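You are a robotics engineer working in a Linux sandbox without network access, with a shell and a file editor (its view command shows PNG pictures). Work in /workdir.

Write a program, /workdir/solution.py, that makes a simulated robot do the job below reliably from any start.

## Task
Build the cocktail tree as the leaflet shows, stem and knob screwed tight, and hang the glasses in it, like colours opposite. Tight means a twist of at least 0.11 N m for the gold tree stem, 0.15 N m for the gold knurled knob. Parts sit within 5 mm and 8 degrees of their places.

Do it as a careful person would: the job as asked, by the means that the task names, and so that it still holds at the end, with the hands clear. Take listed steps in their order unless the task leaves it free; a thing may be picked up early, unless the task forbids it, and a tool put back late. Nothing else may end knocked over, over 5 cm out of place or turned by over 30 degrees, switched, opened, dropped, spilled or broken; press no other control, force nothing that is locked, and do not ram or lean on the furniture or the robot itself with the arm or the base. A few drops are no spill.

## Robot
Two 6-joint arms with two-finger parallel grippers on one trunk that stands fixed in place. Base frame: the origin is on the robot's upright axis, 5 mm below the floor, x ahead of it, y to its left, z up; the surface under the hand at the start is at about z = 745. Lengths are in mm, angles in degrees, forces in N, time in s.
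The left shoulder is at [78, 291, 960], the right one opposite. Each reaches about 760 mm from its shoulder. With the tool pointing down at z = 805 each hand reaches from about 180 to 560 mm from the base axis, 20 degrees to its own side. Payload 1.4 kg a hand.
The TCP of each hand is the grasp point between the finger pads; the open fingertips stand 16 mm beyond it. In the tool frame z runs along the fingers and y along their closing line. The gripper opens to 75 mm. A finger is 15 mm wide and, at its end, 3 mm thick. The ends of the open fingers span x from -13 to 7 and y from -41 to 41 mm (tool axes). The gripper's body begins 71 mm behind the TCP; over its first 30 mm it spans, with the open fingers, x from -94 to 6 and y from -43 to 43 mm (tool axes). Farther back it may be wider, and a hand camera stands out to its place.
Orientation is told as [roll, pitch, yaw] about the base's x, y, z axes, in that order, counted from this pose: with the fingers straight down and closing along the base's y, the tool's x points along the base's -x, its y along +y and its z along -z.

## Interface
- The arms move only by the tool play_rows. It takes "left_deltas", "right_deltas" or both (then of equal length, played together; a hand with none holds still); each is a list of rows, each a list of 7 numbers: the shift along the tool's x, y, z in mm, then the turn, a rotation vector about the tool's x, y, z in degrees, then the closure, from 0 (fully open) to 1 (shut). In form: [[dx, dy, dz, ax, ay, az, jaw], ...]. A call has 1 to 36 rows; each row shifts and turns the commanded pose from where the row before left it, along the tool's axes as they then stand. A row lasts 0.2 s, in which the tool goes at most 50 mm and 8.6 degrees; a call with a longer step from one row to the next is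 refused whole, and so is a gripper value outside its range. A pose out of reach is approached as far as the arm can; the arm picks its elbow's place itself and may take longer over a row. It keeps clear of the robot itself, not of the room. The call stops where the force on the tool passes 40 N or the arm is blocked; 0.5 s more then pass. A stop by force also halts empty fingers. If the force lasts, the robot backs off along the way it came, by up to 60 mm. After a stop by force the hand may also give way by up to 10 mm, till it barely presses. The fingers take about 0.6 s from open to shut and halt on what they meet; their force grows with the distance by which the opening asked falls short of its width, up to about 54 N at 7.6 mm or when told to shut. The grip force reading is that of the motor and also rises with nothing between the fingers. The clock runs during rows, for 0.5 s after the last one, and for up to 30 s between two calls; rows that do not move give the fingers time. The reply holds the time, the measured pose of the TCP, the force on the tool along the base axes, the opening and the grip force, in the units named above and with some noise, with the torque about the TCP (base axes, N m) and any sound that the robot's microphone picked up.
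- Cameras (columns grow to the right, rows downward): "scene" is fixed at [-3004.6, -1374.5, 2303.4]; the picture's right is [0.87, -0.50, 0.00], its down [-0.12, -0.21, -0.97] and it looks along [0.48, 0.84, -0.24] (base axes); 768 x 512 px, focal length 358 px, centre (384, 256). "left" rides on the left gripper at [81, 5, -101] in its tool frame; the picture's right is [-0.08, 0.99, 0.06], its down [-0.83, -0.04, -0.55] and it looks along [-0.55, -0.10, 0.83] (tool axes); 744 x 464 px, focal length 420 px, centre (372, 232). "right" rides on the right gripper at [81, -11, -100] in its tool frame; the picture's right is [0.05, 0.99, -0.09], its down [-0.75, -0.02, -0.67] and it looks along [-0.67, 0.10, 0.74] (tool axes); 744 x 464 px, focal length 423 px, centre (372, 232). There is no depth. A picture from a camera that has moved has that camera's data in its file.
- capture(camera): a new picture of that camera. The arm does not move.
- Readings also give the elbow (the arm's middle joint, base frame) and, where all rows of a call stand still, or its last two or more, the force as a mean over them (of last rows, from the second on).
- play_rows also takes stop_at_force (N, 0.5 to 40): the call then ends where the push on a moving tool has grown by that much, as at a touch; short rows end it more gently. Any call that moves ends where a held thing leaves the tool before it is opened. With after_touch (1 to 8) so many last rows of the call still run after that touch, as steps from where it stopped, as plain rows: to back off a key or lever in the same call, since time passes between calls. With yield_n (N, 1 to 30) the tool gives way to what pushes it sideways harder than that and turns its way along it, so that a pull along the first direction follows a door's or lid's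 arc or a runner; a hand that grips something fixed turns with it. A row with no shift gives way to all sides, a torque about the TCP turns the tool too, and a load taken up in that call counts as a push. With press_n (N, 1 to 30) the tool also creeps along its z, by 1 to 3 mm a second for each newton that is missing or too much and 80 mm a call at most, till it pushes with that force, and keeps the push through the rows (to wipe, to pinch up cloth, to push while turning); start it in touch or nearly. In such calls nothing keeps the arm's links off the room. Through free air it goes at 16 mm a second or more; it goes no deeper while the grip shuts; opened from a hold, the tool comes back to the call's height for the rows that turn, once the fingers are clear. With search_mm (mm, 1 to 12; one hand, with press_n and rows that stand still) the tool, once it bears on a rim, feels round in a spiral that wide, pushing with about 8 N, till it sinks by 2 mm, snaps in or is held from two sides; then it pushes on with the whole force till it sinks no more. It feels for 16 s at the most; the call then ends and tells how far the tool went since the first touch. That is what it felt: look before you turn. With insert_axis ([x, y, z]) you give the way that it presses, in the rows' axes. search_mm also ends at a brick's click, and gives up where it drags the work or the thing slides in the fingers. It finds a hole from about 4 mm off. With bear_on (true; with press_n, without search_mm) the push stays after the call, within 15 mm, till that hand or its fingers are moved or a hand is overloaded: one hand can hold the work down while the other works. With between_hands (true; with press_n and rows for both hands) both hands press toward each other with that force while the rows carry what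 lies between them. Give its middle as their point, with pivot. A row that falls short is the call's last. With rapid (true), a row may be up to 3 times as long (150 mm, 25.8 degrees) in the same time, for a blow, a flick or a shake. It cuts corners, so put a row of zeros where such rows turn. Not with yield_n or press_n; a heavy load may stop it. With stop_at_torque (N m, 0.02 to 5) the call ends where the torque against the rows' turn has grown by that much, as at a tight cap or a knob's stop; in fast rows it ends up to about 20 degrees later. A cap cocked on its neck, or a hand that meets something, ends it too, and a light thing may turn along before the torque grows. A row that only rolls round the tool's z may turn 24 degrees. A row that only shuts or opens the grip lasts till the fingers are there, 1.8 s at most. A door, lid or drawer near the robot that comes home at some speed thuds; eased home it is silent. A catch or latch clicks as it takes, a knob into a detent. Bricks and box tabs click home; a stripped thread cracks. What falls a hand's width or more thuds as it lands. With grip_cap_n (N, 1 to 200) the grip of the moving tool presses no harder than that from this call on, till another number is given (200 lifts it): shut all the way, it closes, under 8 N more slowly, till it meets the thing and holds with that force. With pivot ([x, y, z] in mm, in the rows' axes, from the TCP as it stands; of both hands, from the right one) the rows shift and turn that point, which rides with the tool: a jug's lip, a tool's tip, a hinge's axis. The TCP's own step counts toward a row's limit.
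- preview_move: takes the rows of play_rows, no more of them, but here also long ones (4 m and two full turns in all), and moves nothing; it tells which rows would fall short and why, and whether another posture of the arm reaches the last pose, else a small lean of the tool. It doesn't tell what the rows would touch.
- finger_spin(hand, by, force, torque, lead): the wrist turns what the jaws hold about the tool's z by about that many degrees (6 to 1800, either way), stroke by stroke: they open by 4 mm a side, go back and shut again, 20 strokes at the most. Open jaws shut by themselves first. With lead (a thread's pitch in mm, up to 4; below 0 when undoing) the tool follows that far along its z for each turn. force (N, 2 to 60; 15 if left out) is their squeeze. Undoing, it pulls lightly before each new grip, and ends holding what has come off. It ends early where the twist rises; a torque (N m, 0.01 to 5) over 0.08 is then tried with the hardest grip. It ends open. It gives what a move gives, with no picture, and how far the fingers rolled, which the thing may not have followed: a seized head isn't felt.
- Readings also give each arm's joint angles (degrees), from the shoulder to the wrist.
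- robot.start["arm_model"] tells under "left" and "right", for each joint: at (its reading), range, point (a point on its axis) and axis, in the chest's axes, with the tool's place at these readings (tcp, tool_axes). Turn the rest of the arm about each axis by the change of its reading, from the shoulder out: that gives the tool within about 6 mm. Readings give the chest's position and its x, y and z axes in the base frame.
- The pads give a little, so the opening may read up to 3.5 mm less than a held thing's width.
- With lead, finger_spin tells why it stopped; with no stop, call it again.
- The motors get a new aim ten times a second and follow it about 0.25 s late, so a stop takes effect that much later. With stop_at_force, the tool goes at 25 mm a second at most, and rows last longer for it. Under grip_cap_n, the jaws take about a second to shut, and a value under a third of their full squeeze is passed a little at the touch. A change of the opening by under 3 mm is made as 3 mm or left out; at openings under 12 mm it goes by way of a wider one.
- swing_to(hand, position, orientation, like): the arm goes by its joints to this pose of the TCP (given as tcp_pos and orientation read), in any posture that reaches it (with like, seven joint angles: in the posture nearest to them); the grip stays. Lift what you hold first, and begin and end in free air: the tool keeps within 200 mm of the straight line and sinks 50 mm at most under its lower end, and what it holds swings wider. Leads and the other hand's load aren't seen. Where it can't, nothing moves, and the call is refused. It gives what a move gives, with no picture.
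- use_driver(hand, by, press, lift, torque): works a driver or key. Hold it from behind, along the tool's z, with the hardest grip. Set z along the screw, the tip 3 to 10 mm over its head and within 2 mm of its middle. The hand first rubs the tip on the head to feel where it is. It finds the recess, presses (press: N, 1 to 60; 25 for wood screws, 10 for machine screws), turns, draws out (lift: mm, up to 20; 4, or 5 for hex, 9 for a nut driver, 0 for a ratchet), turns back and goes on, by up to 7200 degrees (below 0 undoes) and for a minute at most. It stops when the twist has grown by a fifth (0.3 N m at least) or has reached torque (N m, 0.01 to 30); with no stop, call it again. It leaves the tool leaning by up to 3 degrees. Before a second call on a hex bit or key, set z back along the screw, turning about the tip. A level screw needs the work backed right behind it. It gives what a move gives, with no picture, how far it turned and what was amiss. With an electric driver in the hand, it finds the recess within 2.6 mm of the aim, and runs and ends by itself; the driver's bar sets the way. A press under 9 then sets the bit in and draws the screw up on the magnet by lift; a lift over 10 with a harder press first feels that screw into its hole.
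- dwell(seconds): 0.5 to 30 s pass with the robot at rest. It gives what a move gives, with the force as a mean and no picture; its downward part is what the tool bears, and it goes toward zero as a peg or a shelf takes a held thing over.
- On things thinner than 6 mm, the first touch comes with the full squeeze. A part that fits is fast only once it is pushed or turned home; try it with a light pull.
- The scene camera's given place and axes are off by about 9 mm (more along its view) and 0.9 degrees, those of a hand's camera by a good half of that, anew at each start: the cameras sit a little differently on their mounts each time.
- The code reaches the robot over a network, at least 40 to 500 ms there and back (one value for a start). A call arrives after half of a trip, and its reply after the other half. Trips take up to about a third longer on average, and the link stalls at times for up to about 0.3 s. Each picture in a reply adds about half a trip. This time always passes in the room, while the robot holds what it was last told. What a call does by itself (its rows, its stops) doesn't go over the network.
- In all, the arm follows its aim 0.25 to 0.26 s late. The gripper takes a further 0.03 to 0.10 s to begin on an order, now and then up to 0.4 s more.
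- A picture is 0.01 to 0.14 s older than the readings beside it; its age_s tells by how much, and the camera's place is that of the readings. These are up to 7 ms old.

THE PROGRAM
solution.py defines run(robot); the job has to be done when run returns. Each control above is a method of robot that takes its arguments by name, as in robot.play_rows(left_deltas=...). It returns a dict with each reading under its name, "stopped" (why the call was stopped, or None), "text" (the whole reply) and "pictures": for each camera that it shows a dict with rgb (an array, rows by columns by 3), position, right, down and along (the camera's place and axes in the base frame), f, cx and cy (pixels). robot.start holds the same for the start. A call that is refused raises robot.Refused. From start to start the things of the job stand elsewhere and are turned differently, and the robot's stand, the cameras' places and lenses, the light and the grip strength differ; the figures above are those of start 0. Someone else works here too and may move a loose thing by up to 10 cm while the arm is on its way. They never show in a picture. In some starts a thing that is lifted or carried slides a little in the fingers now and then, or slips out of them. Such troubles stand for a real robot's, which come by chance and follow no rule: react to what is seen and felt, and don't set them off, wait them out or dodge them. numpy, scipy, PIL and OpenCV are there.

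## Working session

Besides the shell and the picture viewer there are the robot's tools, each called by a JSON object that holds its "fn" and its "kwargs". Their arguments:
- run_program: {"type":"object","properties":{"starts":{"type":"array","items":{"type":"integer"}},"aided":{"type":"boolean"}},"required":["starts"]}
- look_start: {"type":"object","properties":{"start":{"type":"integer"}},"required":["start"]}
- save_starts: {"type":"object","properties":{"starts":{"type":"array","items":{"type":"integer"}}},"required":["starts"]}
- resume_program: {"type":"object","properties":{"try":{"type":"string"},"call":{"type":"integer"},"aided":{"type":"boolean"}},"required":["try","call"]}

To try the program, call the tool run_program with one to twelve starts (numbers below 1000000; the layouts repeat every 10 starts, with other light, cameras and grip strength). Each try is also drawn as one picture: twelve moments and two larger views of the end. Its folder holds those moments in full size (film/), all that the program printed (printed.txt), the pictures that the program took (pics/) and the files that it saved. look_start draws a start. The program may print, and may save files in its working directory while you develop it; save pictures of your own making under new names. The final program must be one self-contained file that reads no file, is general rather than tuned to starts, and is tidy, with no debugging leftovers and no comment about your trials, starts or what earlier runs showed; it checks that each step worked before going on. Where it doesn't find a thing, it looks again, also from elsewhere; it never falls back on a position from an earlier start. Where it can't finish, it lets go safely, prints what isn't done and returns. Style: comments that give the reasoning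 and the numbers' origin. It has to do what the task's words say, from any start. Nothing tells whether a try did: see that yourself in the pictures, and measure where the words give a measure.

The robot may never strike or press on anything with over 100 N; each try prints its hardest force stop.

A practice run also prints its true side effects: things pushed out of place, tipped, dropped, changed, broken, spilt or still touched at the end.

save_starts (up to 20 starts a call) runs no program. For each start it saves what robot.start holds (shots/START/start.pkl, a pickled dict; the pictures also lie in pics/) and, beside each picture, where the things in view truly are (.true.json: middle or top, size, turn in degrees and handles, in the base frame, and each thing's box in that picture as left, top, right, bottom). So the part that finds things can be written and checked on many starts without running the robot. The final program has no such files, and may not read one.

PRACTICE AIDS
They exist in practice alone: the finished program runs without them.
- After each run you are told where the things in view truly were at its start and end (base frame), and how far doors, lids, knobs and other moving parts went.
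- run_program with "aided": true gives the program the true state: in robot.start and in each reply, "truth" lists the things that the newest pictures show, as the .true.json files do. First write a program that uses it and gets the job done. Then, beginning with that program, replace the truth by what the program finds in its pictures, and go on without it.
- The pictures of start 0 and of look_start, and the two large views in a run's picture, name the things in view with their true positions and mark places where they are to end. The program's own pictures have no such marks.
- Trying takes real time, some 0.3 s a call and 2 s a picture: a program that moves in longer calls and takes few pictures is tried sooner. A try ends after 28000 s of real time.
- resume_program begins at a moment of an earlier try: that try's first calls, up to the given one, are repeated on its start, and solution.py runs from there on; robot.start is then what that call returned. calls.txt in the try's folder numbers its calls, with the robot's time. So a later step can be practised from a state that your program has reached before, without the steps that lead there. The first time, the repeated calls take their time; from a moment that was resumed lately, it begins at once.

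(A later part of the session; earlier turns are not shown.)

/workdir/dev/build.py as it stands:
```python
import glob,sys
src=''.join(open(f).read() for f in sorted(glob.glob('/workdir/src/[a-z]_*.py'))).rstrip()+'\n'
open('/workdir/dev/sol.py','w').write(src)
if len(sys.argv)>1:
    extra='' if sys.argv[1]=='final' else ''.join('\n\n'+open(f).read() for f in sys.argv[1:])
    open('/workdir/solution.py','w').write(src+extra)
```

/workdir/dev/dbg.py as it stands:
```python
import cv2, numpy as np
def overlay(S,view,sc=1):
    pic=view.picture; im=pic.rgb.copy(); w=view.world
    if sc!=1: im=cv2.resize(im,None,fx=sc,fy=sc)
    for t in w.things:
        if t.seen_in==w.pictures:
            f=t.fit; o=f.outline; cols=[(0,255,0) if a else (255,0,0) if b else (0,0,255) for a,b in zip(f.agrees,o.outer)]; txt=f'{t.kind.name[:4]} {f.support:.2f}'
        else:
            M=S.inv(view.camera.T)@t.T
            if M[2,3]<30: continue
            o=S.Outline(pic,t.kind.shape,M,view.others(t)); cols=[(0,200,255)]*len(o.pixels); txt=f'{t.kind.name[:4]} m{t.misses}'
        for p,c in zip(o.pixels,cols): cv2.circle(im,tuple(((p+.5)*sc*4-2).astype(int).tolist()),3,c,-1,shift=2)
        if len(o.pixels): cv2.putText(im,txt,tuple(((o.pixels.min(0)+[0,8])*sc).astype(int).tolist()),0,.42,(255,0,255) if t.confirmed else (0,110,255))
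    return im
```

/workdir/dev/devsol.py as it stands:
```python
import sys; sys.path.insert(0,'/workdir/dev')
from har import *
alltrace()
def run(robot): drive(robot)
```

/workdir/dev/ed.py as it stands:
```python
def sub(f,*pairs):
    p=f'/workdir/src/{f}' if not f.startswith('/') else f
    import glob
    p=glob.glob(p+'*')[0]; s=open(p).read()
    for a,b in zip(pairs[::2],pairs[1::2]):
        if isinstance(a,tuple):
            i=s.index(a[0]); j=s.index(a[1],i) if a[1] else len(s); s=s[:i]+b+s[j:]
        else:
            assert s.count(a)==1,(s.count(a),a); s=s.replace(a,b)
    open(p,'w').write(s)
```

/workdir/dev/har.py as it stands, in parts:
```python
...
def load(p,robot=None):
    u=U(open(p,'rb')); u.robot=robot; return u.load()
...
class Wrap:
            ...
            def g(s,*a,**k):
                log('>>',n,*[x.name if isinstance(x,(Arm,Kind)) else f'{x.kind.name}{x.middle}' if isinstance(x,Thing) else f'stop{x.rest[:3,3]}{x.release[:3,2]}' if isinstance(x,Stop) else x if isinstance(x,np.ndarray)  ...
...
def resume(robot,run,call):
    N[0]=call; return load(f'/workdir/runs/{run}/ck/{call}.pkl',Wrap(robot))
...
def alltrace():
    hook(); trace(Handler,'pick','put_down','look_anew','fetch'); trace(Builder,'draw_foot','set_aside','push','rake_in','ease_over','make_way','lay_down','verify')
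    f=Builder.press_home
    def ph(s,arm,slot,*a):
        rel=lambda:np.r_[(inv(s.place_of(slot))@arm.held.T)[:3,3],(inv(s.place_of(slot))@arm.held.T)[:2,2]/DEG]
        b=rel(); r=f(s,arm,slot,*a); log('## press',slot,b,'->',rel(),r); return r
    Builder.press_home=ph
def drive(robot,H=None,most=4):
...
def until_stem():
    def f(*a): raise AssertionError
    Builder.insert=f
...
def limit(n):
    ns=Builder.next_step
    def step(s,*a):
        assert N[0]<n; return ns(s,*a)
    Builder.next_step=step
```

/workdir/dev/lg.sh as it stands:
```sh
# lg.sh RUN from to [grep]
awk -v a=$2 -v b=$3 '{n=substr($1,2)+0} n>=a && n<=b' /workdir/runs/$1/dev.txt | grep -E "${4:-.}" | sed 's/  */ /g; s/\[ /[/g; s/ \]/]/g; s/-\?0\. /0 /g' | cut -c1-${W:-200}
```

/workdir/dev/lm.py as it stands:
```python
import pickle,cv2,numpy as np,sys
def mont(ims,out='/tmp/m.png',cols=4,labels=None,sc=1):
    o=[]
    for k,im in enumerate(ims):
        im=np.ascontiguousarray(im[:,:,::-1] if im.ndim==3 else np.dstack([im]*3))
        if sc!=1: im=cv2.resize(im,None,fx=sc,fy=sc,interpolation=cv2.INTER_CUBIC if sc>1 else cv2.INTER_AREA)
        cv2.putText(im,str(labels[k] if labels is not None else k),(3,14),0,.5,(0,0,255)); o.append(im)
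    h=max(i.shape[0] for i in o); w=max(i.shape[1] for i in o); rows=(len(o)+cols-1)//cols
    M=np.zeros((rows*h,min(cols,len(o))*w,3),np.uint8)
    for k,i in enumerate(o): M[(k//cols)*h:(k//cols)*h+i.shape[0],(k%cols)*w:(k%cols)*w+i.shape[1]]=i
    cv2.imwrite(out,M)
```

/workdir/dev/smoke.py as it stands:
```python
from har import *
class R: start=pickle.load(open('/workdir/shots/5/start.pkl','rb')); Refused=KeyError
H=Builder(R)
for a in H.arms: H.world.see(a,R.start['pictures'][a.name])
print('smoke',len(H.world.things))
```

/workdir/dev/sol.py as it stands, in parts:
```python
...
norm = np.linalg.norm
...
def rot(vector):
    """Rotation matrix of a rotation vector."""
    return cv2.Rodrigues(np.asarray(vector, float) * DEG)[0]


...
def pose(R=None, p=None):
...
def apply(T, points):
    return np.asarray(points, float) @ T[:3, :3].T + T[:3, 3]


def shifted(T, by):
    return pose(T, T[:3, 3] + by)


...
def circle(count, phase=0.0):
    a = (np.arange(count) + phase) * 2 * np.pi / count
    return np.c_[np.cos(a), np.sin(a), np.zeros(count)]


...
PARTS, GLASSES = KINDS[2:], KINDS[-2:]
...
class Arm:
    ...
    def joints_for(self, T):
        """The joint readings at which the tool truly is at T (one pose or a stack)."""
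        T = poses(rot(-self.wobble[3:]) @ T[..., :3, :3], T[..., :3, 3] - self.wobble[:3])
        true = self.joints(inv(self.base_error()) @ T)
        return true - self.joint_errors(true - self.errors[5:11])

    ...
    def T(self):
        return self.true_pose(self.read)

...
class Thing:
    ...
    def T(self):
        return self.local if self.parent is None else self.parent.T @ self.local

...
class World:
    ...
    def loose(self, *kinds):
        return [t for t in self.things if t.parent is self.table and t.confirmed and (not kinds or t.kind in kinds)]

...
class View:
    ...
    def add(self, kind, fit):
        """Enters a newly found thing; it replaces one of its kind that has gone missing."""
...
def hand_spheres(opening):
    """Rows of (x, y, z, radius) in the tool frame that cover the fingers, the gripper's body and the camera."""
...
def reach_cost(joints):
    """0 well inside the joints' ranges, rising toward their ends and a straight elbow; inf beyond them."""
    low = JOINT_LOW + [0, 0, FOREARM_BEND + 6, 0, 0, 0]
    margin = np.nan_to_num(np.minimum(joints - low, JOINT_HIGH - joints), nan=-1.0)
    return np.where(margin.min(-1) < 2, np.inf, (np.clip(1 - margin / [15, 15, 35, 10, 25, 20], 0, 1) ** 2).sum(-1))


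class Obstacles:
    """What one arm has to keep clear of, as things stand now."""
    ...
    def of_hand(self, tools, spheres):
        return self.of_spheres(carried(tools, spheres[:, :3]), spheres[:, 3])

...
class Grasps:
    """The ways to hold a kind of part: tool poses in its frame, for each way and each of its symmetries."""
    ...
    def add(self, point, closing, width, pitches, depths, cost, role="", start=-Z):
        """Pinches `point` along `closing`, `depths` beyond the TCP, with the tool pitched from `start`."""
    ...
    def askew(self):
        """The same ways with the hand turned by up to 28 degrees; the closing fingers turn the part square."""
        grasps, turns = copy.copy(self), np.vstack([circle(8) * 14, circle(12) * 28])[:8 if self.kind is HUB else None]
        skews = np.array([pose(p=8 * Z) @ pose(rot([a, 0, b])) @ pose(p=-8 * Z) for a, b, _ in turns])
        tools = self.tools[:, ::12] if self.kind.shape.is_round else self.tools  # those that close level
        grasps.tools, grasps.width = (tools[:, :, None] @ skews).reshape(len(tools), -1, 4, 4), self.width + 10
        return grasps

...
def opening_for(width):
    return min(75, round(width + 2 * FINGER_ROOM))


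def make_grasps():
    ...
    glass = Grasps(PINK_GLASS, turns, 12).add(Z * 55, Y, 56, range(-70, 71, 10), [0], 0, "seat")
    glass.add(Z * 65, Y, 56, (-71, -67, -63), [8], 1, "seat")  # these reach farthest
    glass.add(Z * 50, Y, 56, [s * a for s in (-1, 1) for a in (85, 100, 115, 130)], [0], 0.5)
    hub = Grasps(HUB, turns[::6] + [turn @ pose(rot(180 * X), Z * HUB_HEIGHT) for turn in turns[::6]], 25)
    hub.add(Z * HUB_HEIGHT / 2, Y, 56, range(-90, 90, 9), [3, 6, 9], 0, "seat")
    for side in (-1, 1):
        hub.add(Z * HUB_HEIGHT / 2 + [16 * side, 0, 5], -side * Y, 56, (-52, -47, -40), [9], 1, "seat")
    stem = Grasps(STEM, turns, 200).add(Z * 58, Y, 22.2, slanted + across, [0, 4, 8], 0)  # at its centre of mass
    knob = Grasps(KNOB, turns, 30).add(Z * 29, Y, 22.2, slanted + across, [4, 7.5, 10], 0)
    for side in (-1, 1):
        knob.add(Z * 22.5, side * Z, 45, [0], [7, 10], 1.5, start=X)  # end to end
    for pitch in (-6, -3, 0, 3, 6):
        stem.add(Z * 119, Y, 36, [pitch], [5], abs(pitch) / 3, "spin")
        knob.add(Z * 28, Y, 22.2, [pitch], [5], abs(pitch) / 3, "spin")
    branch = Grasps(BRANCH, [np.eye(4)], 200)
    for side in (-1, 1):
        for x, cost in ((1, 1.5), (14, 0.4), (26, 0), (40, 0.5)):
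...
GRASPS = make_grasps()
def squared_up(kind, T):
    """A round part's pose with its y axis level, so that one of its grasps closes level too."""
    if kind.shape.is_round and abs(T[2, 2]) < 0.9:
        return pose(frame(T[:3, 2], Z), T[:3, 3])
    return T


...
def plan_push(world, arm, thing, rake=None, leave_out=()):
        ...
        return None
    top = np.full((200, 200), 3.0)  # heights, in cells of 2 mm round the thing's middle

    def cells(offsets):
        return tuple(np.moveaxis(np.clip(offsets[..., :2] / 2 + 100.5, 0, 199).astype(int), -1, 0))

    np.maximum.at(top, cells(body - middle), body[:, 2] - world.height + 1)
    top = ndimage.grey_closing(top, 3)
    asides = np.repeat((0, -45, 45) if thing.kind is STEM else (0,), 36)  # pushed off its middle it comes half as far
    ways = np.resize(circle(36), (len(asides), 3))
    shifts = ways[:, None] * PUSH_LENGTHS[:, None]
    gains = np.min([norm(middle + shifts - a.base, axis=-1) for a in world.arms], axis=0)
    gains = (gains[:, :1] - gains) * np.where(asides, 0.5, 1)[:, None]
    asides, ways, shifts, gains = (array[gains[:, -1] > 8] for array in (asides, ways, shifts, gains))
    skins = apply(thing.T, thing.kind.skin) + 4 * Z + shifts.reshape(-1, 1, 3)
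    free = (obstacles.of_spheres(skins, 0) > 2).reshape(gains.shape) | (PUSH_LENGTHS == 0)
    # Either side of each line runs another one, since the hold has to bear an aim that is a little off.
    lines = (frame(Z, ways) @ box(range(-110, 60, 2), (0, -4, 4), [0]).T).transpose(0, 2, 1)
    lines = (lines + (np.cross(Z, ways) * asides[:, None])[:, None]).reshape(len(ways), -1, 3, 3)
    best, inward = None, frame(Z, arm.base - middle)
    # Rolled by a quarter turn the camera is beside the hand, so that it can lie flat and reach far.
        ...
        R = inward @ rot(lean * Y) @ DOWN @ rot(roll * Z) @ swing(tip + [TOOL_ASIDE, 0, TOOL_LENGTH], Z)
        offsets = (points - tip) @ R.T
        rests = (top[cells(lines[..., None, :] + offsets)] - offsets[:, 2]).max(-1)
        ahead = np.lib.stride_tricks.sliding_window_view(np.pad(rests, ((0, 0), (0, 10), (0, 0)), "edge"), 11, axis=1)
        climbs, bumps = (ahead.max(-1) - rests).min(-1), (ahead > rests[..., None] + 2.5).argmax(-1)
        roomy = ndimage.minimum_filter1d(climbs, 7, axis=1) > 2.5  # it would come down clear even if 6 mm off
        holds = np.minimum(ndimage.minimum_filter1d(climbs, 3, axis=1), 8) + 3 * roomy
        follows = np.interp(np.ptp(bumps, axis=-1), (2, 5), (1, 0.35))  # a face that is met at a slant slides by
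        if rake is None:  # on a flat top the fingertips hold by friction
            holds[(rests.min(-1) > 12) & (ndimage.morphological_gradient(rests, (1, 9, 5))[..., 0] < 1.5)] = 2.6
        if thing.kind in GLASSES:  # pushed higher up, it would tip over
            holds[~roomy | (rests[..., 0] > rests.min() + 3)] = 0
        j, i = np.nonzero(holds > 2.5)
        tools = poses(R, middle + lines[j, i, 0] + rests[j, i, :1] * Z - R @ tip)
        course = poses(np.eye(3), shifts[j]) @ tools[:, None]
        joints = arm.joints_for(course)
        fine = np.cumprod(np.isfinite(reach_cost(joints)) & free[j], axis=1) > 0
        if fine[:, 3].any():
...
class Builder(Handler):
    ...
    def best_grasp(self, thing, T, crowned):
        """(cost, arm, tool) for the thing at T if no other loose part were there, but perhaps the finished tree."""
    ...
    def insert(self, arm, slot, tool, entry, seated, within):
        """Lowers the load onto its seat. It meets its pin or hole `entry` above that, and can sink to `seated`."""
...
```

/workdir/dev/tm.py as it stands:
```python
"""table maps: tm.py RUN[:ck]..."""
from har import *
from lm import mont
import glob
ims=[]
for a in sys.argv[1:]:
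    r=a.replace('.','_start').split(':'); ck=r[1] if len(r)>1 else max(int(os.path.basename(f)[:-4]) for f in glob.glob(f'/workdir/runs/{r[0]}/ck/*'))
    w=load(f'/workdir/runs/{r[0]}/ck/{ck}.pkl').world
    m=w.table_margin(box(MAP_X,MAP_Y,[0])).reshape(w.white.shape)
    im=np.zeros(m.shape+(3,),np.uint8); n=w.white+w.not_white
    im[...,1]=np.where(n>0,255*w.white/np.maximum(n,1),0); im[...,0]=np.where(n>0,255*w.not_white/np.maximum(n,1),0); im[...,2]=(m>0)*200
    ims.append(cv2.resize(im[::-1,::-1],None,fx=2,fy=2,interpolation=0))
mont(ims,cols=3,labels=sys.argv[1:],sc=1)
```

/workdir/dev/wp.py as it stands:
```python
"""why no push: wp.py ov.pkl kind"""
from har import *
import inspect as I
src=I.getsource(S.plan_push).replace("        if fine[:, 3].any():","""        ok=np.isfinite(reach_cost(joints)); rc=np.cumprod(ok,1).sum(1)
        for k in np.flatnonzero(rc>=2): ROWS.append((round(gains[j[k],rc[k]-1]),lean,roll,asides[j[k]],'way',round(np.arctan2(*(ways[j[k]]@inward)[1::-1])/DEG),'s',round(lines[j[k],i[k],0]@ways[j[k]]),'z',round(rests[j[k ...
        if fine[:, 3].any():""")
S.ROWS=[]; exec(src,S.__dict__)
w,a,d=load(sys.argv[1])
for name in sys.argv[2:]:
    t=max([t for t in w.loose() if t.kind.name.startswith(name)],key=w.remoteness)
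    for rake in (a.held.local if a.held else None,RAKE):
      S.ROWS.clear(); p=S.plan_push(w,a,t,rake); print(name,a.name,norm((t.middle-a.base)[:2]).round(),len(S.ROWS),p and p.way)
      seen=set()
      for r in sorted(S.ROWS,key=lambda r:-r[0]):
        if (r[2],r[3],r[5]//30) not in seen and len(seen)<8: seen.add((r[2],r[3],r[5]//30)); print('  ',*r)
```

```bash
cd /workdir/dev; sed -i '4d' smoke.py; W=100 bash lg.sh 031_start38 150 820 '>> (set_aside|rake_in|push|draw_foot|lay_down)|##' | uniq -f2; python3 pu.py 031.38 30;  ls ../runs/031_start38/ck | sort -n | tail -14 | tr '\n' ' '
```

```text
[158 0] >> set_aside hub[859.3 -122.1 763.1]
[160 280] >> set_aside pink glass[481. -239.9 787.3] 
[179 310] >> set_aside hub[859.8 -121.8 762.6]
[181 314] >> set_aside purple glass[694.3 -130.7 786.8] 
[197 344] >> set_aside hub[859.7 -121.6 762.]
[199 349] >> rake_in right hub[859.8 -121.5 762.]
[224 399] >> push right hub[859. -122.1 762.2]
[239 424] >> push right hub[851.5 -169.5 762.4]
[251 443] >> set_aside branch[820.4 -121.3 840.3]
[259 456] >> set_aside hub[845.6 -187.4 762.2]
[261 459] >> set_aside branch[484.4 -159. 754.5] 
[278 486] >> set_aside hub[845.2 -187.8 762.1]
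[280 491] >> set_aside pink glass[497.9 -299.7 786.8] 
[295 520] >> set_aside hub[845.1 -187.9 762.]
[297 524] >> set_aside pink glass[676.6 -279.2 786.3] 
[312 552] >> set_aside hub[844.8 -188.2 762.1]
[314 555] >> push right hub[844.8 -188.2 762.]
[325 588] >> set_aside hub[773. -205.3 762.]
[327 593] >> push right hub[773.3 -205.8 762.1]
[339 646] >> set_aside purple glass[835.8 -18. 786.5]
[342 654] >> set_aside pink glass[561.6 -40.6 786.6] 
[363 690] >> set_aside purple glass[835.6 -17.8 786.2]
[365 694] >> rake_in right purple glass[835.7 -17.8 786.2]
[393 734] >> push right purple glass[835.3 -18.1 786.3]
[407 761] >> push right purple glass[797.1 19.1 786.2]
[418 793] >> push right purple glass[744.1 45. 786.2]
[430 816] >> set_aside branch[712.6 14.5 842.5]
[440 832] >> rake_in right stem[900.9 -312.4 767.7]
[450 863] >> push right stem[900.8 -312.4 767.7]
[461 888] >> set_aside branch[803.4 -244.6 855.1]
[472 904] >> rake_in right stem[903.5 -306.2 767.9]
[480 934] >> push right stem[903.2 -306. 768.]
[492 961] >> set_aside branch[789.5 -296.4 850.4]
[500 974] >> rake_in right stem[904.9 -303.7 768.4]
[508 1003] >> push right stem[904.7 -303.7 768.6]
[523 1032] >> set_aside branch[808.7 -270.9 852.]
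[531 1043] >> rake_in right stem[910.6 -276.7 768.5]
[543 1061] >> push right stem[910.6 -276.7 768.5]
[557 1090] >> set_aside branch[793.1 -249.3 843.1]
[565 1102] >> rake_in right stem[911.3 -271.9 768.5]
[573 1118] >> push right stem[911.3 -271.9 768.6]
[584 1142] >> set_aside branch[816.7 -184.9 849.8]
[592 1152] >> rake_in right stem[922.8 -263.1 768.6]
[600 1166] >> push right stem[922.8 -263.1 768.6]
[612 1193] >> set_aside branch[821.4 -227.6 850.3]
[620 1204] >> rake_in right stem[925.1 -256.3 768.6]
[628 1219] >> push right stem[925. -256.2 768.7]
[640 1246] >> set_aside branch[819.4 -213.7 842.9]
[648 1257] >> rake_in right stem[927. -250.1 768.7]
[658 1274] >> push right stem[927.1 -250 768.7]
[659 1274] ## TROUBLE the stem cannot be pushed as planned ['draw_nearer:2157', 'rake_in:2008', 'pus
[660 1281] >> set_aside branch[477.6 -140.4 777.1]
[667 1289] >> rake_in right stem[926.9 -250.1 768.8]
[695 1341] >> push right stem[926.7 -250.2 768.6]
[707 1368] >> set_aside branch[820.1 -212. 849.6]
[714 1380] >> rake_in right stem[925.4 -249. 768.5]
[740 1419] >> push right stem[925.4 -249. 768.4]
[754 1456] >> set_aside branch[820.5 -206.1 840.3]
[761 1467] ## TROUBLE the stem is out of reach ['draw_nearer:2160']
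[766 1511] ## END 0 pics 185 cpu 356
235 pic 56 r hub 819 ax [-0.  0.  1.] tip [ 8. 39. 27.] -> [-23.  -8.  26.] x [-0.  1.  0.] gap -0.8 moved [-18. -45.]
247 pic 59 r hub 802 ax [-0. -0.  1.] tip [11. 34. 26.] -> [-8. 18. 26.] x [-0.  1.  0.] gap 0.8 moved [ -8. -16.]
321 pic 79 r hub 793 ax [-0. -0.  1.] tip [-22.  -3.  30.] -> [-102.   -7.   31.] x [ 0.2 -1.  -0.1] gap 1.2 moved [-73.  -7.]
335 pic 82 r hub 720 ax [-0. -0.  1.] tip [ 2. -1. 30.] -> [-75.  -1.  30.] x [ 0.2  1.  -0.1] gap 0.9 moved [-72.   3.]
403 pic 98 r purp 825 ax [-0. -0.  1.] tip [ -2. -39.  29.] -> [-23.  20.  27.] x [-0. -1.  0.] gap 1.9 moved [-23.  48.]
414 pic 101 r purp 802 ax [-0. -0.  1.] tip [ 16. -34.  26.] -> [-39.  17.  27.] x [-0. -1.  0.] gap 4.5 moved [-37.  46.]
426 pic 104 r purp 766 ax [-0. -0.  1.] tip [  1. -42.  30.] -> [-27.  27.  27.] x [-0. -1.  0.] gap 3.4 moved [-29.  55.]
457 pic 112 r stem 841 ax [-0.8  0.6 -0. ] tip [-21.   8.  53.] -> [-92.  46.  41.] x [0. 1. 0.] gap -0.4 moved [3. 7.]
488 pic 120 r stem 844 ax [-0.8  0.6 -0. ] tip [-38.   3.  47.] -> [-108.   41.   34.] x [-0. -1.  0.] gap -0.1 moved [1. 3.]
519 pic 127 r stem 845 ax [-0.8  0.7 -0. ] tip [-23.  10.  57.] -> [-80.  68.  37.] x [-0. -1. -0.] gap 1.5 moved [ 6. 27.]
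553 pic 134 r stem 851 ax [-0.6  0.8 -0. ] tip [-38.  11.  46.] -> [-101.   64.   27.] x [-0. -1.  0.] gap -0.6 moved [1. 5.]
580 pic 141 r stem 851 ax [-0.5  0.8 -0. ] tip [-24.  17.  55.] -> [-74.  76.  38.] x [0. 1. 0.] gap 1.7 moved [12.  9.]
608 pic 148 r stem 864 ax [-0.5  0.8 -0. ] tip [-31.  16.  51.] -> [-83.  75.  38.] x [-0. -1.  0.] gap -0.2 moved [3. 7.]
636 pic 155 r stem 866 ax [-0.5  0.9 -0. ] tip [-36.  19.  50.] -> [-86.  81.  28.] x [-0. -1.  0.] gap -0.9 moved [4. 6.]
703 pic 171 r stem 867 ax [-0.4  0.9 -0. ] tip [-37.  17.  46.] -> [-85.  77.  37.] x [-0. -1.  0.] gap -0.3 moved [-0.  1.]
750 pic 182 r stem 867 ax [-0.4  0.9 -0. ] tip [-37.  15.  47.] -> [-86.  79.  28.] x [-0. -1. -0.] gap 2.0 moved [5. 2.]
612.pkl 620.pkl 640.pkl 648.pkl 660.pkl 667.pkl 707.pkl 714.pkl 754.pkl 761.pkl 762.pkl 763.pkl 764.pkl 765.pkl 
```

```bash
cd /workdir/dev; cat > e1.py <<'E'
from ed import *
sub('h_', '''    asides = np.repeat((0, -45, 45) if thing.kind is STEM else (0,), 36)  # pushed off its middle it comes half as far
''','''    asides = np.repeat((0, -25, 25) if thing.kind is STEM else (0,), 36)  # it rolls wherever its flank is pushed
''','''np.where(asides, 0.5, 1)[:, None]''','''((asides == 0) | (abs(ways @ thing.T[:3, 2]) < 0.3))[:, None]''',
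'''        if rake is None:  # on a flat top the fingertips hold by friction
''','''        if rake is not None:  # the smooth ring rides over a low bump
            follows *= np.interp(climbs, (4, 16), (0.3, 1))
        else:  # on a flat top the fingertips hold by friction
''')
E
python3 e1.py; python3 build.py; python3 wp.py ../runs/031_start38/ov/112.pkl stem; python3 tm.py 031.38:440
```

```text
stem right 841.0 263 [-61.3  51.4   0. ]
   67 60 90 0 way -28 s 42 z 41 reach 8 free 8 hand [21. 21. 21. 21. 21.]
   67 66 -90 0 way -28 s 24 z 48 reach 8 free 8 hand [27. 27. 27. 27. 27.]
   59 63 90 0 way -38 s 36 z 46 reach 8 free 8 hand [26. 26. 26. 26. 26.]
   59 66 -90 0 way -38 s 26 z 48 reach 8 free 8 hand [27. 27. 27. 27. 27.]
   56 75 -90 -25 way 42 s -10 z 46 reach 8 free 8 hand [19. 16. 16. 23. 23.]
   34 72 -90 -25 way 62 s -22 z 46 reach 8 free 8 hand [24. 24. 24. 24. 24.]
   25 69 90 0 way -68 s 44 z 48 reach 8 free 8 hand [26. 26. 26. 26. 26.]
stem right 841.0 303 [-61.3  51.4   0. ]
   67 60 -90 0 way -28 s 38 z 48 reach 8 free 8 hand [29. 29. 29. 29. 29.]
   67 60 90 0 way -28 s 38 z 41 reach 8 free 8 hand [21. 21. 21. 21. 21.]
   59 63 90 0 way -38 s 32 z 46 reach 8 free 8 hand [26. 26. 26. 26. 26.]
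   59 66 -90 0 way -38 s 22 z 48 reach 8 free 8 hand [27. 27. 27. 27. 27.]
   56 75 -90 -25 way 42 s -14 z 43 reach 8 free 8 hand [19. 13. 13. 20. 20.]
   34 72 -90 -25 way 62 s -26 z 41 reach 8 free 8 hand [19. 19. 19. 19. 19.]
   34 78 90 -25 way 62 s -36 z 48 reach 8 free 8 hand [11. 10. 10. 16. 24.]
   25 69 90 0 way -68 s 38 z 49 reach 8 free 8 hand [28. 28. 28. 28. 28.]Traceback (most recent call last):
  File "/workdir/dev/tm.py", line 8, in <module>
    w=load(f'/workdir/runs/{r[0]}/ck/{ck}.pkl').world
      ~~~~^^^^^^^^^^^^^^^^^^^^^^^^^^^^^^^^^^^^^
  File "/workdir/dev/har.py", line 26, in load
    u=U(open(p,'rb')); u.robot=robot; return u.load()
        ~~~~^^^^^^^^
FileNotFoundError: [Errno 2] No such file or directory: '/workdir/runs/031_start38/ck/440.pkl'
```

View /tmp/m.png

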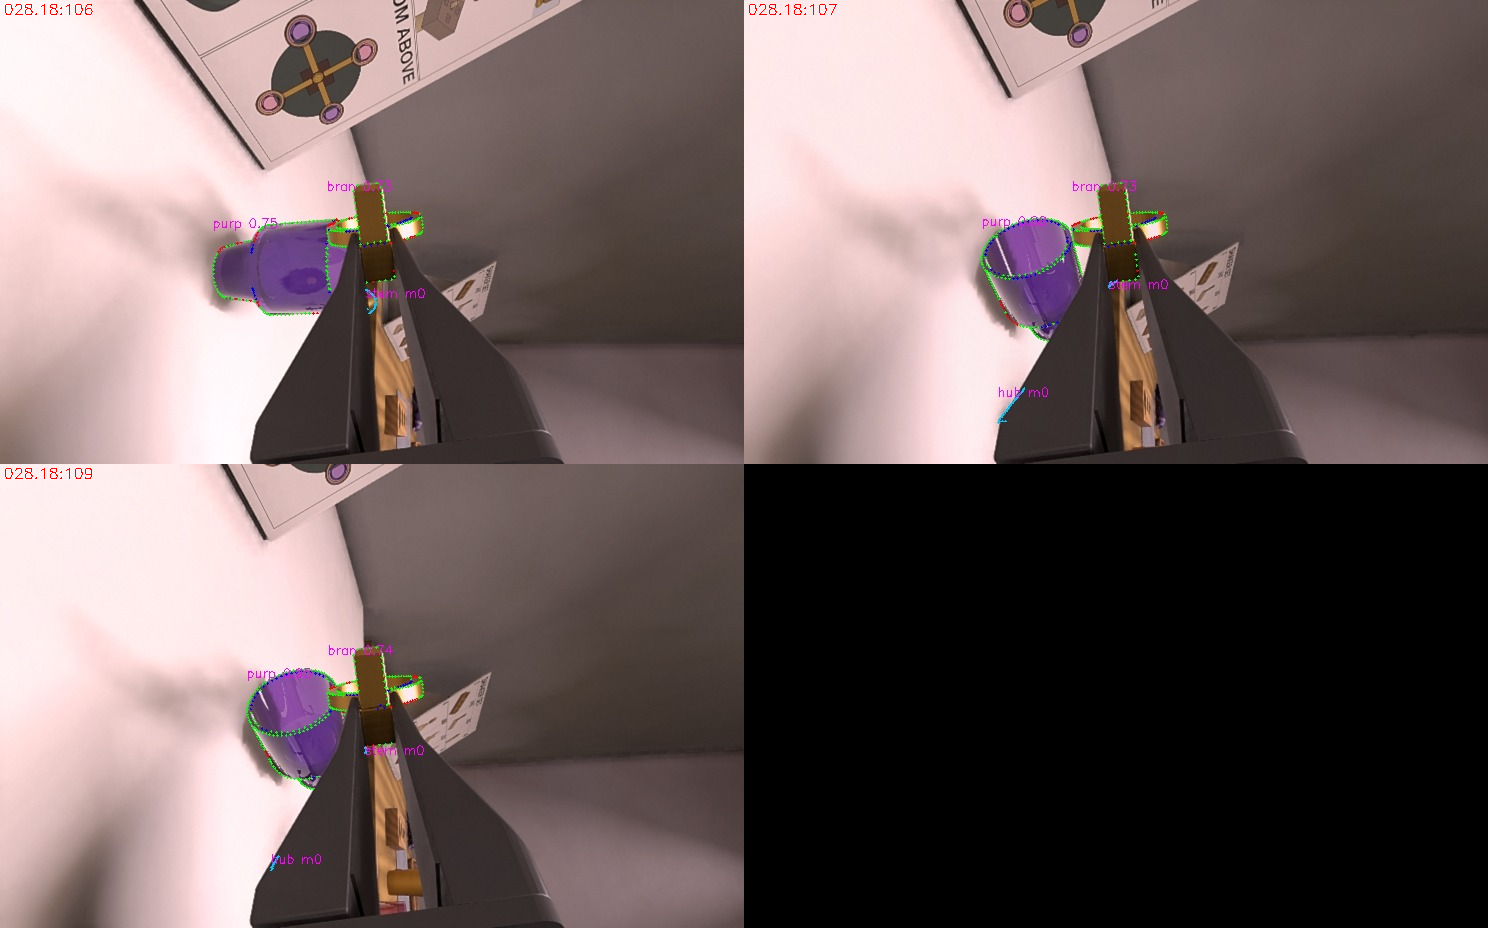

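```bash
cd /workdir/dev; cat > e1.py <<'E'
from ed import *
sub('h_', '''np.repeat((0, -25, 25) if''','''np.repeat(range(-48, 49, 8) if''')
E
python3 e1.py; python3 build.py; sed -i 's/if (r\[2\],r\[3\],r\[5\]\/\/30) not in seen and len(seen)<8/if r[9]<38 and (r[2],r[3],r[5]\/\/30) not in seen and len(seen)<8/' wp.py; python3 wp.py ../runs/031_start38/ov/112.pkl stem;  ls ../runs/031_start38/ck | sort -n | tr '\n' ' '; python3 tm.py 031.38:438
```

```text
stem right 841.0 611 [-61.3 -51.4   0. ]
   56 69 -90 -48 way 42 s -16 z 24 reach 8 free 8 hand [2. 2. 2. 2. 2.]
   56 72 -90 -40 way 42 s -16 z 25 reach 8 free 8 hand [3. 3. 3. 3. 3.]
   46 78 -90 -32 way 52 s -22 z 26 reach 8 free 8 hand [-6. -6.  3.  3.  3.]
   34 66 -90 -48 way 62 s -36 z 23 reach 8 free 8 hand [2. 2. 2. 2. 2.]
   34 66 90 -48 way 62 s -38 z 35 reach 8 free 8 hand [14. 14. 14. 14. 14.]
   34 69 -90 -40 way 62 s -34 z 24 reach 8 free 8 hand [2. 2. 2. 2. 2.]
   34 72 -90 -32 way 62 s -28 z 25 reach 8 free 8 hand [3. 3. 3. 3. 3.]
stem right 841.0 757 [-61.3 -51.4   0. ]
   56 66 -90 -48 way 42 s -14 z 23 reach 8 free 8 hand [2. 2. 2. 2. 2.]
   56 72 -90 -40 way 42 s -20 z 25 reach 8 free 8 hand [3. 3. 3. 3. 3.]
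   46 75 -90 -32 way 52 s -24 z 26 reach 8 free 8 hand [3. 3. 3. 3. 3.]
   34 63 -90 -48 way 62 s -30 z 22 reach 8 free 8 hand [2. 2. 2. 2. 2.]
   34 66 -90 -40 way 62 s -30 z 23 reach 8 free 8 hand [2. 2. 2. 2. 2.]
   34 66 90 -48 way 62 s -42 z 32 reach 8 free 8 hand [11. 11. 11. 11. 11.]
   34 72 -90 -32 way 62 s -34 z 25 reach 8 free 8 hand [3. 3. 3. 3. 3.]
   34 75 90 -40 way 62 s -50 z 26 reach 8 free 8 hand [-1. -3. -3. -0.  3.]
158.pkl 179.pkl 197.pkl 251.pkl 259.pkl 278.pkl 295.pkl 312.pkl 325.pkl 339.pkl 363.pkl 430.pkl 438.pkl 461.pkl 470.pkl 492.pkl 500.pkl 523.pkl 531.pkl 557.pkl 565.pkl 584.pkl 592.pkl 612.pkl 620.pkl 640.pkl 648.pkl 660.pkl 667.pkl 707.pkl 714.pkl 754.pkl 761.pkl 762.pkl 763.pkl 764.pkl 765.pkl 
```

View /tmp/m.png

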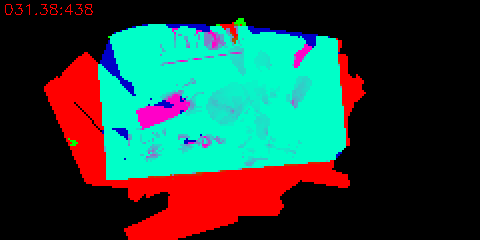

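```bash
cd /workdir/dev; cat > e1.py <<'E'
from ed import *
sub('h_', '''np.repeat(range(-48, 49, 8) if''','''np.repeat(range(-36, 37, 12) if''')
E
python3 e1.py; python3 build.py; python3 wp.py ../runs/031_start38/ov/112.pkl stem | head -4; cat > ../solution.py <<'E'
import sys; sys.path.insert(0,'/workdir/dev')
from har import *
alltrace()
def run(robot):
    H=resume(robot,'031_start38',438); until_stem(); limit(640); drive(robot,H,most=4)
E
```

```text
stem right 841.0 322 [-61.3 -51.4   0. ]
   56 78 -90 -36 way 42 s -16 z 26 reach 8 free 8 hand [-6. -6.  3.  3.  3.]
   34 72 -90 -36 way 62 s -34 z 25 reach 8 free 8 hand [3. 3. 3. 3. 3.]
stem right 841.0 401 [-61.3 -51.4   0. ]
```

{"fn": "resume_program", "kwargs": {"try": "031_start38", "call": 438, "aided": true}}

```text
start 38: the program ran to its end; ended at 988 s after 59 calls; force stops 0; side effects: none; picture: runs/032_start38/film.png
truly, at the start (base frame, mm): marble tree foot middle [664.0, 77.0, 770.0], turned -79.0 degrees; walnut hub middle [857.0, -114.0, 762.0], turned 60.0 degrees; gold tree branch middle [618.0, 423.0, 770.0], turned -150.0 degrees; purple cordial glass middle [693.0, -124.0, 786.0], turned -10.0 degrees; gold tree branch middle [766.0, 276.0, 754.0], turned 100.0 degrees; pink cordial glass middle [507.0, -111.0, 786.0], turned 68.0 degrees; gold tree branch middle [486.0, 217.0, 754.0], turned -88.0 degrees; purple cordial glass middle [834.0, -11.0, 786.0], turned 65.0 degrees; gold tree branch middle [659.0, 272.0, 770.0], turned 162.0 degrees; pink cordial glass middle [678.0, -272.0, 786.0], turned 55.0 degrees; gold tree stem middle [901.0, -301.0, 768.0], turned 142.0 degrees; gold knurled knob middle [488.0, 91.0, 761.0], turned -97.0 degrees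; beech branch rest middle [624.0, 393.0, 761.0], turned -67.0 degrees
truly, at the end (base frame, mm): marble tree foot middle [468.0, 193.0, 770.0], turned -20.0 degrees; walnut hub middle [703.0, -206.0, 762.0], turned 69.0 degrees; gold tree branch middle [618.0, 423.0, 770.0], turned -150.0 degrees; purple cordial glass middle [524.0, -416.0, 786.0], turned -17.0 degrees; gold tree branch middle [497.0, 444.0, 754.0], turned -60.0 degrees; pink cordial glass middle [486.0, -294.0, 786.0], turned 155.0 degrees; gold tree branch middle [484.0, -133.0, 754.0], turned 1.0 degrees; purple cordial glass middle [692.0, 87.0, 786.0], turned 56.0 degrees; pink cordial glass middle [642.0, 48.0, 786.0], turned 68.0 degrees; gold tree stem middle [860.0, -411.0, 768.0], turned 80.0 degrees; wooden muddler middle [669.0, -817.0, 812.0], turned -84.0 degrees; gold shaker tin middle [764.0, -808.0, 799.0], turned -84.0 degrees
487 Setback: the stem is out of reach.
490 Setback: the stem is out of reach.
493 Setback: the stem is out of reach.
496 Setback: the stem is out of reach.
[497] END 0 pics 122 cpu 76
```

```bash
cd /workdir/dev; W=100 bash lg.sh 032_start38 150 820 '>> (set_aside|rake_in|push|draw_foot|lay_down)|##' | uniq -f2; python3 pu.py 032.38 30; ls ../runs/032_start38/ck | sort -n | tr '\n' ' '
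```

```text
[440 831] >> rake_in right stem[900.9 -312.4 767.7]
[448 856] >> push right stem[900.8 -312.5 767.7]
[462 883] >> push right stem[872.5 -357.3 768.]
[477 907] >> set_aside branch[828.6 -366.1 842.]
[487 923] ## TROUBLE the stem is out of reach ['draw_nearer:2162']
[497 988] ## END 0 pics 122 cpu 76
458 pic 112 r stem 841 ax [-0.8  0.6 -0. ] tip [-13.  32.  45.] -> [-76. -15.  37.] x [0. 1. 0.] gap -2.6 moved [-28. -45.]
473 pic 115 r stem 815 ax [-1.   0.1 -0. ] tip [14. 17. 30.] -> [-34. -45.  27.] x [-0.  1.  0.] gap -1.1 moved [-11. -60.]
438.pkl 477.pkl 485.pkl 488.pkl 491.pkl 494.pkl 
```

```bash
cd /workdir/dev; cat > e1.py <<'E'
from ed import *
sub('h_', '''    knob = Grasps(KNOB''','''    stem.add(Z * 136, Y, 10, [0], [6, 11], 4)  # by its pin, if no more of it can be reached
    knob = Grasps(KNOB''', 'self.tools[:, ::12] if self.kind.shape.is_round else self.tools  # those that close level','self.tools[:, ::6 if self.kind is STEM else 12] if self.kind.shape.is_round else self.tools')
E
python3 e1.py; python3 build.py; cat wg.py | head -30; cat > t2.py <<'E'
from har import *
H=load('../runs/032_start38/ck/488.pkl'); w=H.world; t=w.loose(STEM)[0]; arm=H.arms[1]
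T=squared_up(STEM,t.T); print(T, norm((apply(T,Z*136)-arm.base)[:2]))
o=Obstacles(w,arm,w.loose(*PARTS),other_arm=False); g=GRASPS[STEM].askew; tools=(T@g.tools)[np.array([x[1]==10 for x in g.ways])].reshape(-1,4,4)
q=arm.joints_for(tools); ok=np.isfinite(reach_cost(q))
for tl,qq in zip(tools[ok],q[ok]): print(tl[2,:3],qq,o.of_hand(tl[None],hand_spheres(opening_for(20))),o.of_hand(tl[None],hand_spheres(22)))
print(H.best_grasp(t,t.T,False))
E
python3 t2.py
```

```text
"""why no grasp: wg.py pkl kind"""
from fake import *
H=load(sys.argv[1]); w=H.world; t=max([t for t in w.loose() if t.kind.name==sys.argv[2]],key=w.remoteness); a=w.nearest_arm(t.middle)
print(t.middle,norm((t.middle-a.base)[:2]),t.T[:3,2],t.local[2,3]); T=squared_up(t.kind,t.T)
for g in (GRASPS[t.kind],GRASPS[t.kind].askew):
    tools=T@g.tools; J=a.joints_for(tools); ok=np.isfinite(reach_cost(J)); at=above_table(tools,g,w.height)
    print('reach',ok.sum(),'table',(ok&at).sum()); o=Obstacles(w,a,[t],other_arm=False); rows=[]
    for i,k in np.argwhere(ok&at):
        gap=o.of_hand(tools[i,k][None],hand_spheres(opening_for(g.width[i])))[0]; rows.append((round(gap,1),round(o.of_links(Posture(a,J[i,k][None]))[0],1),g.width[i],i,k,tools[i,k][:3,2].round(2).tolist(),tools[i,k][:3,0].round(2).tolist(),J[i,k].round().tolist()))
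    for r in sorted(rows)[::-1][:4]: print(*r)
[[  -0.     0.2   -1.   935. ]
 [   0.     1.     0.2 -436.6]
 [   1.    -0.    -0.   768.5]
 [   0.     0.     0.     1. ]] 749.8172372347578
[-1.   0.2 -0. ] [ -4.3 100.4  26.6 -36.6 107.2  11.6] [-92.] [-92.]
[-1.   0.2  0. ] [ -7.5  98.6  31.6 -40.6  94.1  15.4] [-93.] [-93.]
[-1.   0.2  0. ] [-10.2 101.4  26.3 -39.   81.6  11.4] [-95.5] [-95.5]
[-1. -0.  0.] [-10.6 101.4  25.3 -37.1  77.    1.4] [-93.7] [-93.7]
[-1.  -0.2 -0. ] [ -8.7  98.1  31.5 -39.2  83.1  -8.6] [-92.] [-92.]
[-1.  -0.2  0. ] [ -5.4  99.6  29.5 -39.5  96.2 -12.5] [-93.] [-93.]
[-0.9  0.4 -0. ] [ -4.2  99.2  27.8 -34.3 111.   26.6] [-83.] [-83.]
[-0.9  0.5  0. ] [ -8.5  99.5  30.5 -40.5  93.1  29.4] [-86.9] [-86.9]
[-0.9 -0.4 -0. ] [ -8.8  97.   32.4 -36.9  79.3 -23.2] [-83.] [-83.]
[-0.9 -0.5  0. ] [ -4.4 101.8  25.7 -38.   97.2 -26.5] [-86.9] [-86.9]
[-0.4 -0.9 -0.2] [ -3.6  97.   26.4 -20.3  94.9 -62.8] [-18.7] [-18.7]
[ 0.   1.  -0.2] [-10.7  97.1  30.1 -23.7  90.9  91.4] [-10.3] [-10.3]
[ 0.2  1.  -0.2] [-10.9 102.7  24.4 -27.7  89.8 101.3] [-31.4] [-31.4]
[-0.2  1.  -0.2] [-10.4  98.2  30.3 -29.1  92.1  81.6] [-15.6] [-15.6]
[ 0.4  0.9 -0.2] [-11.2 102.3  24.  -23.1  87.5 115.4] [-45.8] [-45.8]
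[-0.4  0.9 -0.2] [ -9.5  94.   32.9 -23.7  95.   67.7] [-18.7] [-18.7]
[-1.   0.2 -0. ] [ -4.2  97.1  33.8 -40.4 107.2  11.6] [-92.] [-92.]
[-1.   0.2  0. ] [ -7.5  96.   37.3 -43.7  94.1  15.4] [-93.] [-93.]
[-1.   0.2  0. ] [-10.2  98.   33.5 -42.9  81.6  11.4] [-95.5] [-95.5]
[-1. -0.  0.] [-10.6  97.8  32.9 -41.2  77.    1.4] [-93.7] [-93.7]
[-1.  -0.2 -0. ] [ -8.7  95.5  37.2 -42.3  83.1  -8.6] [-92.] [-92.]
[-1.  -0.2  0. ] [ -5.4  96.7  35.7 -42.9  96.2 -12.5] [-93.] [-93.]
[-1.  -0.2  0. ] [ -2.8 101.7  25.6 -38.7 108.7  -8.6] [-95.5] [-95.5]
[-0.9  0.4 -0. ] [ -4.2  96.   34.5 -37.9 111.   26.6] [-83.1] [-83.1]
[-0.9  0.5  0. ] [ -8.5  96.8  36.5 -43.7  93.1  29.4] [-87.] [-87.]
[-1.  -0.2 -0. ] [-12.4  99.9  25.6 -32.6  65.2 -13.6] [-86.9] [-86.9]
[-0.9 -0.4 -0. ] [ -8.7  94.4  38.  -39.9  79.3 -23.2] [-83.1] [-83.1]
[-0.9 -0.5  0. ] [ -4.4  98.3  33.2 -41.9  97.2 -26.5] [-87.] [-87.]
[-0.2 -1.  -0.2] [ -2.6  98.6  29.3 -28.5  98.1 -77.2] [-15.7] [-15.7]
[-0.  -1.  -0.2] [ -2.3  97.9  28.4 -22.6  99.1 -86.4] [-10.4] [-10.4]
[-0.4 -0.9 -0.2] [ -3.5  93.6  33.7 -24.2  95.  -62.8] [-18.7] [-18.7]
[ 0.   1.  -0.2] [-10.7  94.3  36.2 -27.   90.9  91.4] [-10.4] [-10.4]
[ 0.2  1.  -0.2] [-10.9  99.   32.4 -32.   89.8 101.3] [-31.4] [-31.4]
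[-0.2  1.  -0.2] [-10.4  95.4  36.4 -32.4  92.1  81.6] [-15.7] [-15.7]
[ 0.2  0.9 -0.4] [-11.4  93.4  30.5 -10.3  87.3 104.7] [-17.6] [-17.6]
[ 0.4  0.9 -0.2] [-11.2  98.5  32.2 -27.5  87.5 115.4] [-45.8] [-45.8]
[-0.5  0.9  0. ] [-10.2 102.   29.7 -42.1  91.4  63.4] [-52.1] [-52.1]
[-0.4  0.9 -0.2] [ -9.5  91.4  38.4 -26.7  95.   67.7] [-18.7] [-18.7]
[-0.2  0.9 -0.4] [-9.7 91.4 29.7 -7.5 94.7 78.2] [-3.1] [2.2]
(inf,)
```

```bash
cd /workdir/dev; cat > e1.py <<'E'
from ed import *
sub('h_', '''    stem.add(Z * 136, Y, 10, [0], [6, 11], 4)''','''    stem.add(Z * 139, Y, 10, [0], [5, 11], 4)''',
('        grasps, turns = copy.copy(self)','        grasps.tools, grasps.width ='),'''        grasps, tools, turns = copy.copy(self), self.tools, np.vstack([circle(8) * 14, circle(12) * 28])
        if self.kind is STEM:  # its pin may also be taken with one finger beneath it, which leaves little play
            tools, turns = tools[:, ::6], np.vstack([turns, circle(16) * 22])
        elif self.kind.shape.is_round:
            tools = tools[:, ::12]  # those that close level
        elif self.kind is HUB:
            turns = turns[:8]  # turned farther, it would not pass between the fingers
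        skews = np.array([pose(p=8 * Z) @ pose(rot([a, 0, b])) @ pose(p=-8 * Z) for a, b, _ in turns])
''')
E
python3 e1.py; python3 build.py; python3 t2.py | tail -4; cat > ../solution.py <<'E'
import sys; sys.path.insert(0,'/workdir/dev')
from har import *
alltrace()
def run(robot):
    H=resume(robot,'032_start38',485); until_stem(); limit(700); drive(robot,H,most=4)
E
```

```text
[-0.3  0.9 -0.1] [-10.   93.6  40.1 -35.9  93.1  71.3] [-24.4] [-24.4]
[-0.3  0.9 -0.3] [ -9.9  90.3  40.5 -25.9  93.8  76.3] [-7.7] [-7.7]
[-0.1  0.9 -0.3] [-10.2  89.7  38.  -17.9  92.9  83.3] [-3.] [-1.8]
(inf,)
```

```bash
cd /workdir/dev; cat > t2.py <<'E'
from har import *
H=load('../runs/032_start38/ck/488.pkl'); w=H.world; t=w.loose(STEM)[0]; arm=H.arms[1]
T=squared_up(STEM,t.T)
o=Obstacles(w,arm,w.loose(*PARTS),other_arm=False); g=GRASPS[STEM].askew; tools=(T@g.tools)[np.array([x[1]==10 for x in g.ways])].reshape(-1,4,4)
q=arm.joints_for(tools); ok=np.isfinite(reach_cost(q))
for tl,qq in zip(tools[ok],q[ok]):
    sp=hand_spheres(34); h=apply(tl,sp[:,:3])[:,2]-sp[:,3]-w.height
    if h.min()>-5: print(tl[2,:3].round(2).tolist(),qq,h.min(),sp[h.argmin()])
for d in range(0,60,5): print(d,H.best_grasp(t,shifted(t.T,-d*X),False)[0],end=';')
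E
python3 t2.py
```

```text
[-0.24, 0.89, -0.4] [-9.7 94.1 24.2 -4.7 94.7 78.2] -3.0701701044710035 [  5.  -18.2  15.    1.2]
[0.0, 0.93, -0.37] [-10.7  93.9  28.9 -11.3  90.9  91.4] -2.4676868365855853 [  5.  -18.2  15.    1.2]
[-0.14, 0.93, -0.34] [-10.2  93.   31.  -14.2  92.9  83.3] -2.9824650117261626 [  5.  -18.2  15.    1.2]
[-0.24, -0.89, -0.4] [ -3.4  92.7  27.   -6.1  94.7 -71.9] -3.1182486768425406 [ 5.  18.2 15.   1.2]
[-0.14, -0.93, -0.34] [ -2.8  92.6  31.8 -14.5  96.9 -77.5] -3.0305435840976997 [ 5.  18.2 15.   1.2]
[-0.0, -0.93, -0.37] [ -2.3  93.9  28.7 -10.9  98.7 -85.3] -2.5157654089571224 [ 5.  18.2 15.   1.2]
[0.0, 0.89, -0.46] [-10.7  91.8  27.7  -1.9  90.9  91.4] -2.391448569881618 [  5.  -18.2  15.    1.2]
[-0.24, 0.89, -0.4] [-9.7 89.5 33.8 -9.7 94.8 78.2] -3.1182486768425406 [  5.  -18.2  15.    1.2]
[0.0, 0.93, -0.37] [-10.7  90.3  36.6 -15.3  90.9  91.4] -2.5157654089571224 [  5.  -18.2  15.    1.2]
[-0.14, 0.93, -0.34] [-10.2  89.7  38.  -17.9  92.9  83.3] -3.0305435840976997 [  5.  -18.2  15.    1.2]
0 inf;5 inf;10 inf;15 inf;20 inf;25 inf;30 inf;35 inf;40 inf;45 inf;50 inf;55 inf;
```

```bash
cd /workdir/dev; cat > e1.py <<'E'
from ed import *
sub('h_', '''[5, 11], 4)  # by its pin, if no more of it can be reached''','''[5, 11], 4, "end on")  # by its pin, if no more of it can be reached''',
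'''        grasps.tools, grasps.width = (tools[:, :, None] @ skews).reshape(len(tools), -1, 4, 4), self.width + 10
''','''        grasps.tools = (tools[:, :, None] @ skews).reshape(len(tools), -1, 4, 4)
        grasps.width = self.width + np.where(self.role == "end on", 0, 10)
''')
E
python3 e1.py; python3 build.py; python3 t2.py | tail -1; python3 smoke.py
```

```text
0 8.131700109346797;5 7.598274115843991;10 7.289325017513002;15 7.099785684138825;20 6.98048697435907;25 6.910943669079756;30 6.879403219909849;35 6.8611264602103414;40 6.851902431266417;45 6.851899564897879;50 6.851899564897879;55 6.851899564897879;smoke 3
```

{"fn": "resume_program", "kwargs": {"try": "032_start38", "call": 485, "aided": true}}

```text
start 38: the program ran to its end; ended at 964 s after 26 calls; force stops 0; side effects: ct stem is still touched; picture: runs/033_start38/film.png
truly, at the start (base frame, mm): marble tree foot middle [664.0, 77.0, 770.0], turned -79.0 degrees; walnut hub middle [857.0, -114.0, 762.0], turned 60.0 degrees; gold tree branch middle [618.0, 423.0, 770.0], turned -150.0 degrees; purple cordial glass middle [693.0, -124.0, 786.0], turned -10.0 degrees; gold tree branch middle [766.0, 276.0, 754.0], turned 100.0 degrees; pink cordial glass middle [507.0, -111.0, 786.0], turned 68.0 degrees; gold tree branch middle [486.0, 217.0, 754.0], turned -88.0 degrees; purple cordial glass middle [834.0, -11.0, 786.0], turned 65.0 degrees; gold tree branch middle [659.0, 272.0, 770.0], turned 162.0 degrees; pink cordial glass middle [678.0, -272.0, 786.0], turned 55.0 degrees; gold tree stem middle [901.0, -301.0, 768.0], turned 142.0 degrees; gold knurled knob middle [488.0, 91.0, 761.0], turned -97.0 degrees; beech branch rest middle [624.0, 393.0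, 761.0], turned -67.0 degrees
truly, at the end (base frame, mm): marble tree foot middle [468.0, 193.0, 770.0], turned -20.0 degrees; walnut hub middle [703.0, -206.0, 762.0], turned 69.0 degrees; purple cordial glass middle [524.0, -416.0, 786.0], turned -17.0 degrees; pink cordial glass middle [486.0, -294.0, 786.0], turned 155.0 degrees; gold tree branch middle [484.0, -133.0, 754.0], turned 1.0 degrees; purple cordial glass middle [692.0, 87.0, 786.0], turned 56.0 degrees; pink cordial glass middle [642.0, 48.0, 786.0], turned 68.0 degrees; gold tree stem middle [462.0, -33.0, 846.0], turned -36.0 degrees
[511] END 0 pics 124 cpu 3
```

```bash
cd /workdir/dev; cat > ../solution.py <<'E'
import sys; sys.path.insert(0,'/workdir/dev')
from har import *
alltrace()
def run(robot):
    limit(1500); drive(robot,most=7)
E
cp ../solution.py devsol.py; rm -rf src_033; cp -r ../src src_033; df -h /workdir | tail -1
```

```text
/dev/vda        252G   12G   70G  15% /
```

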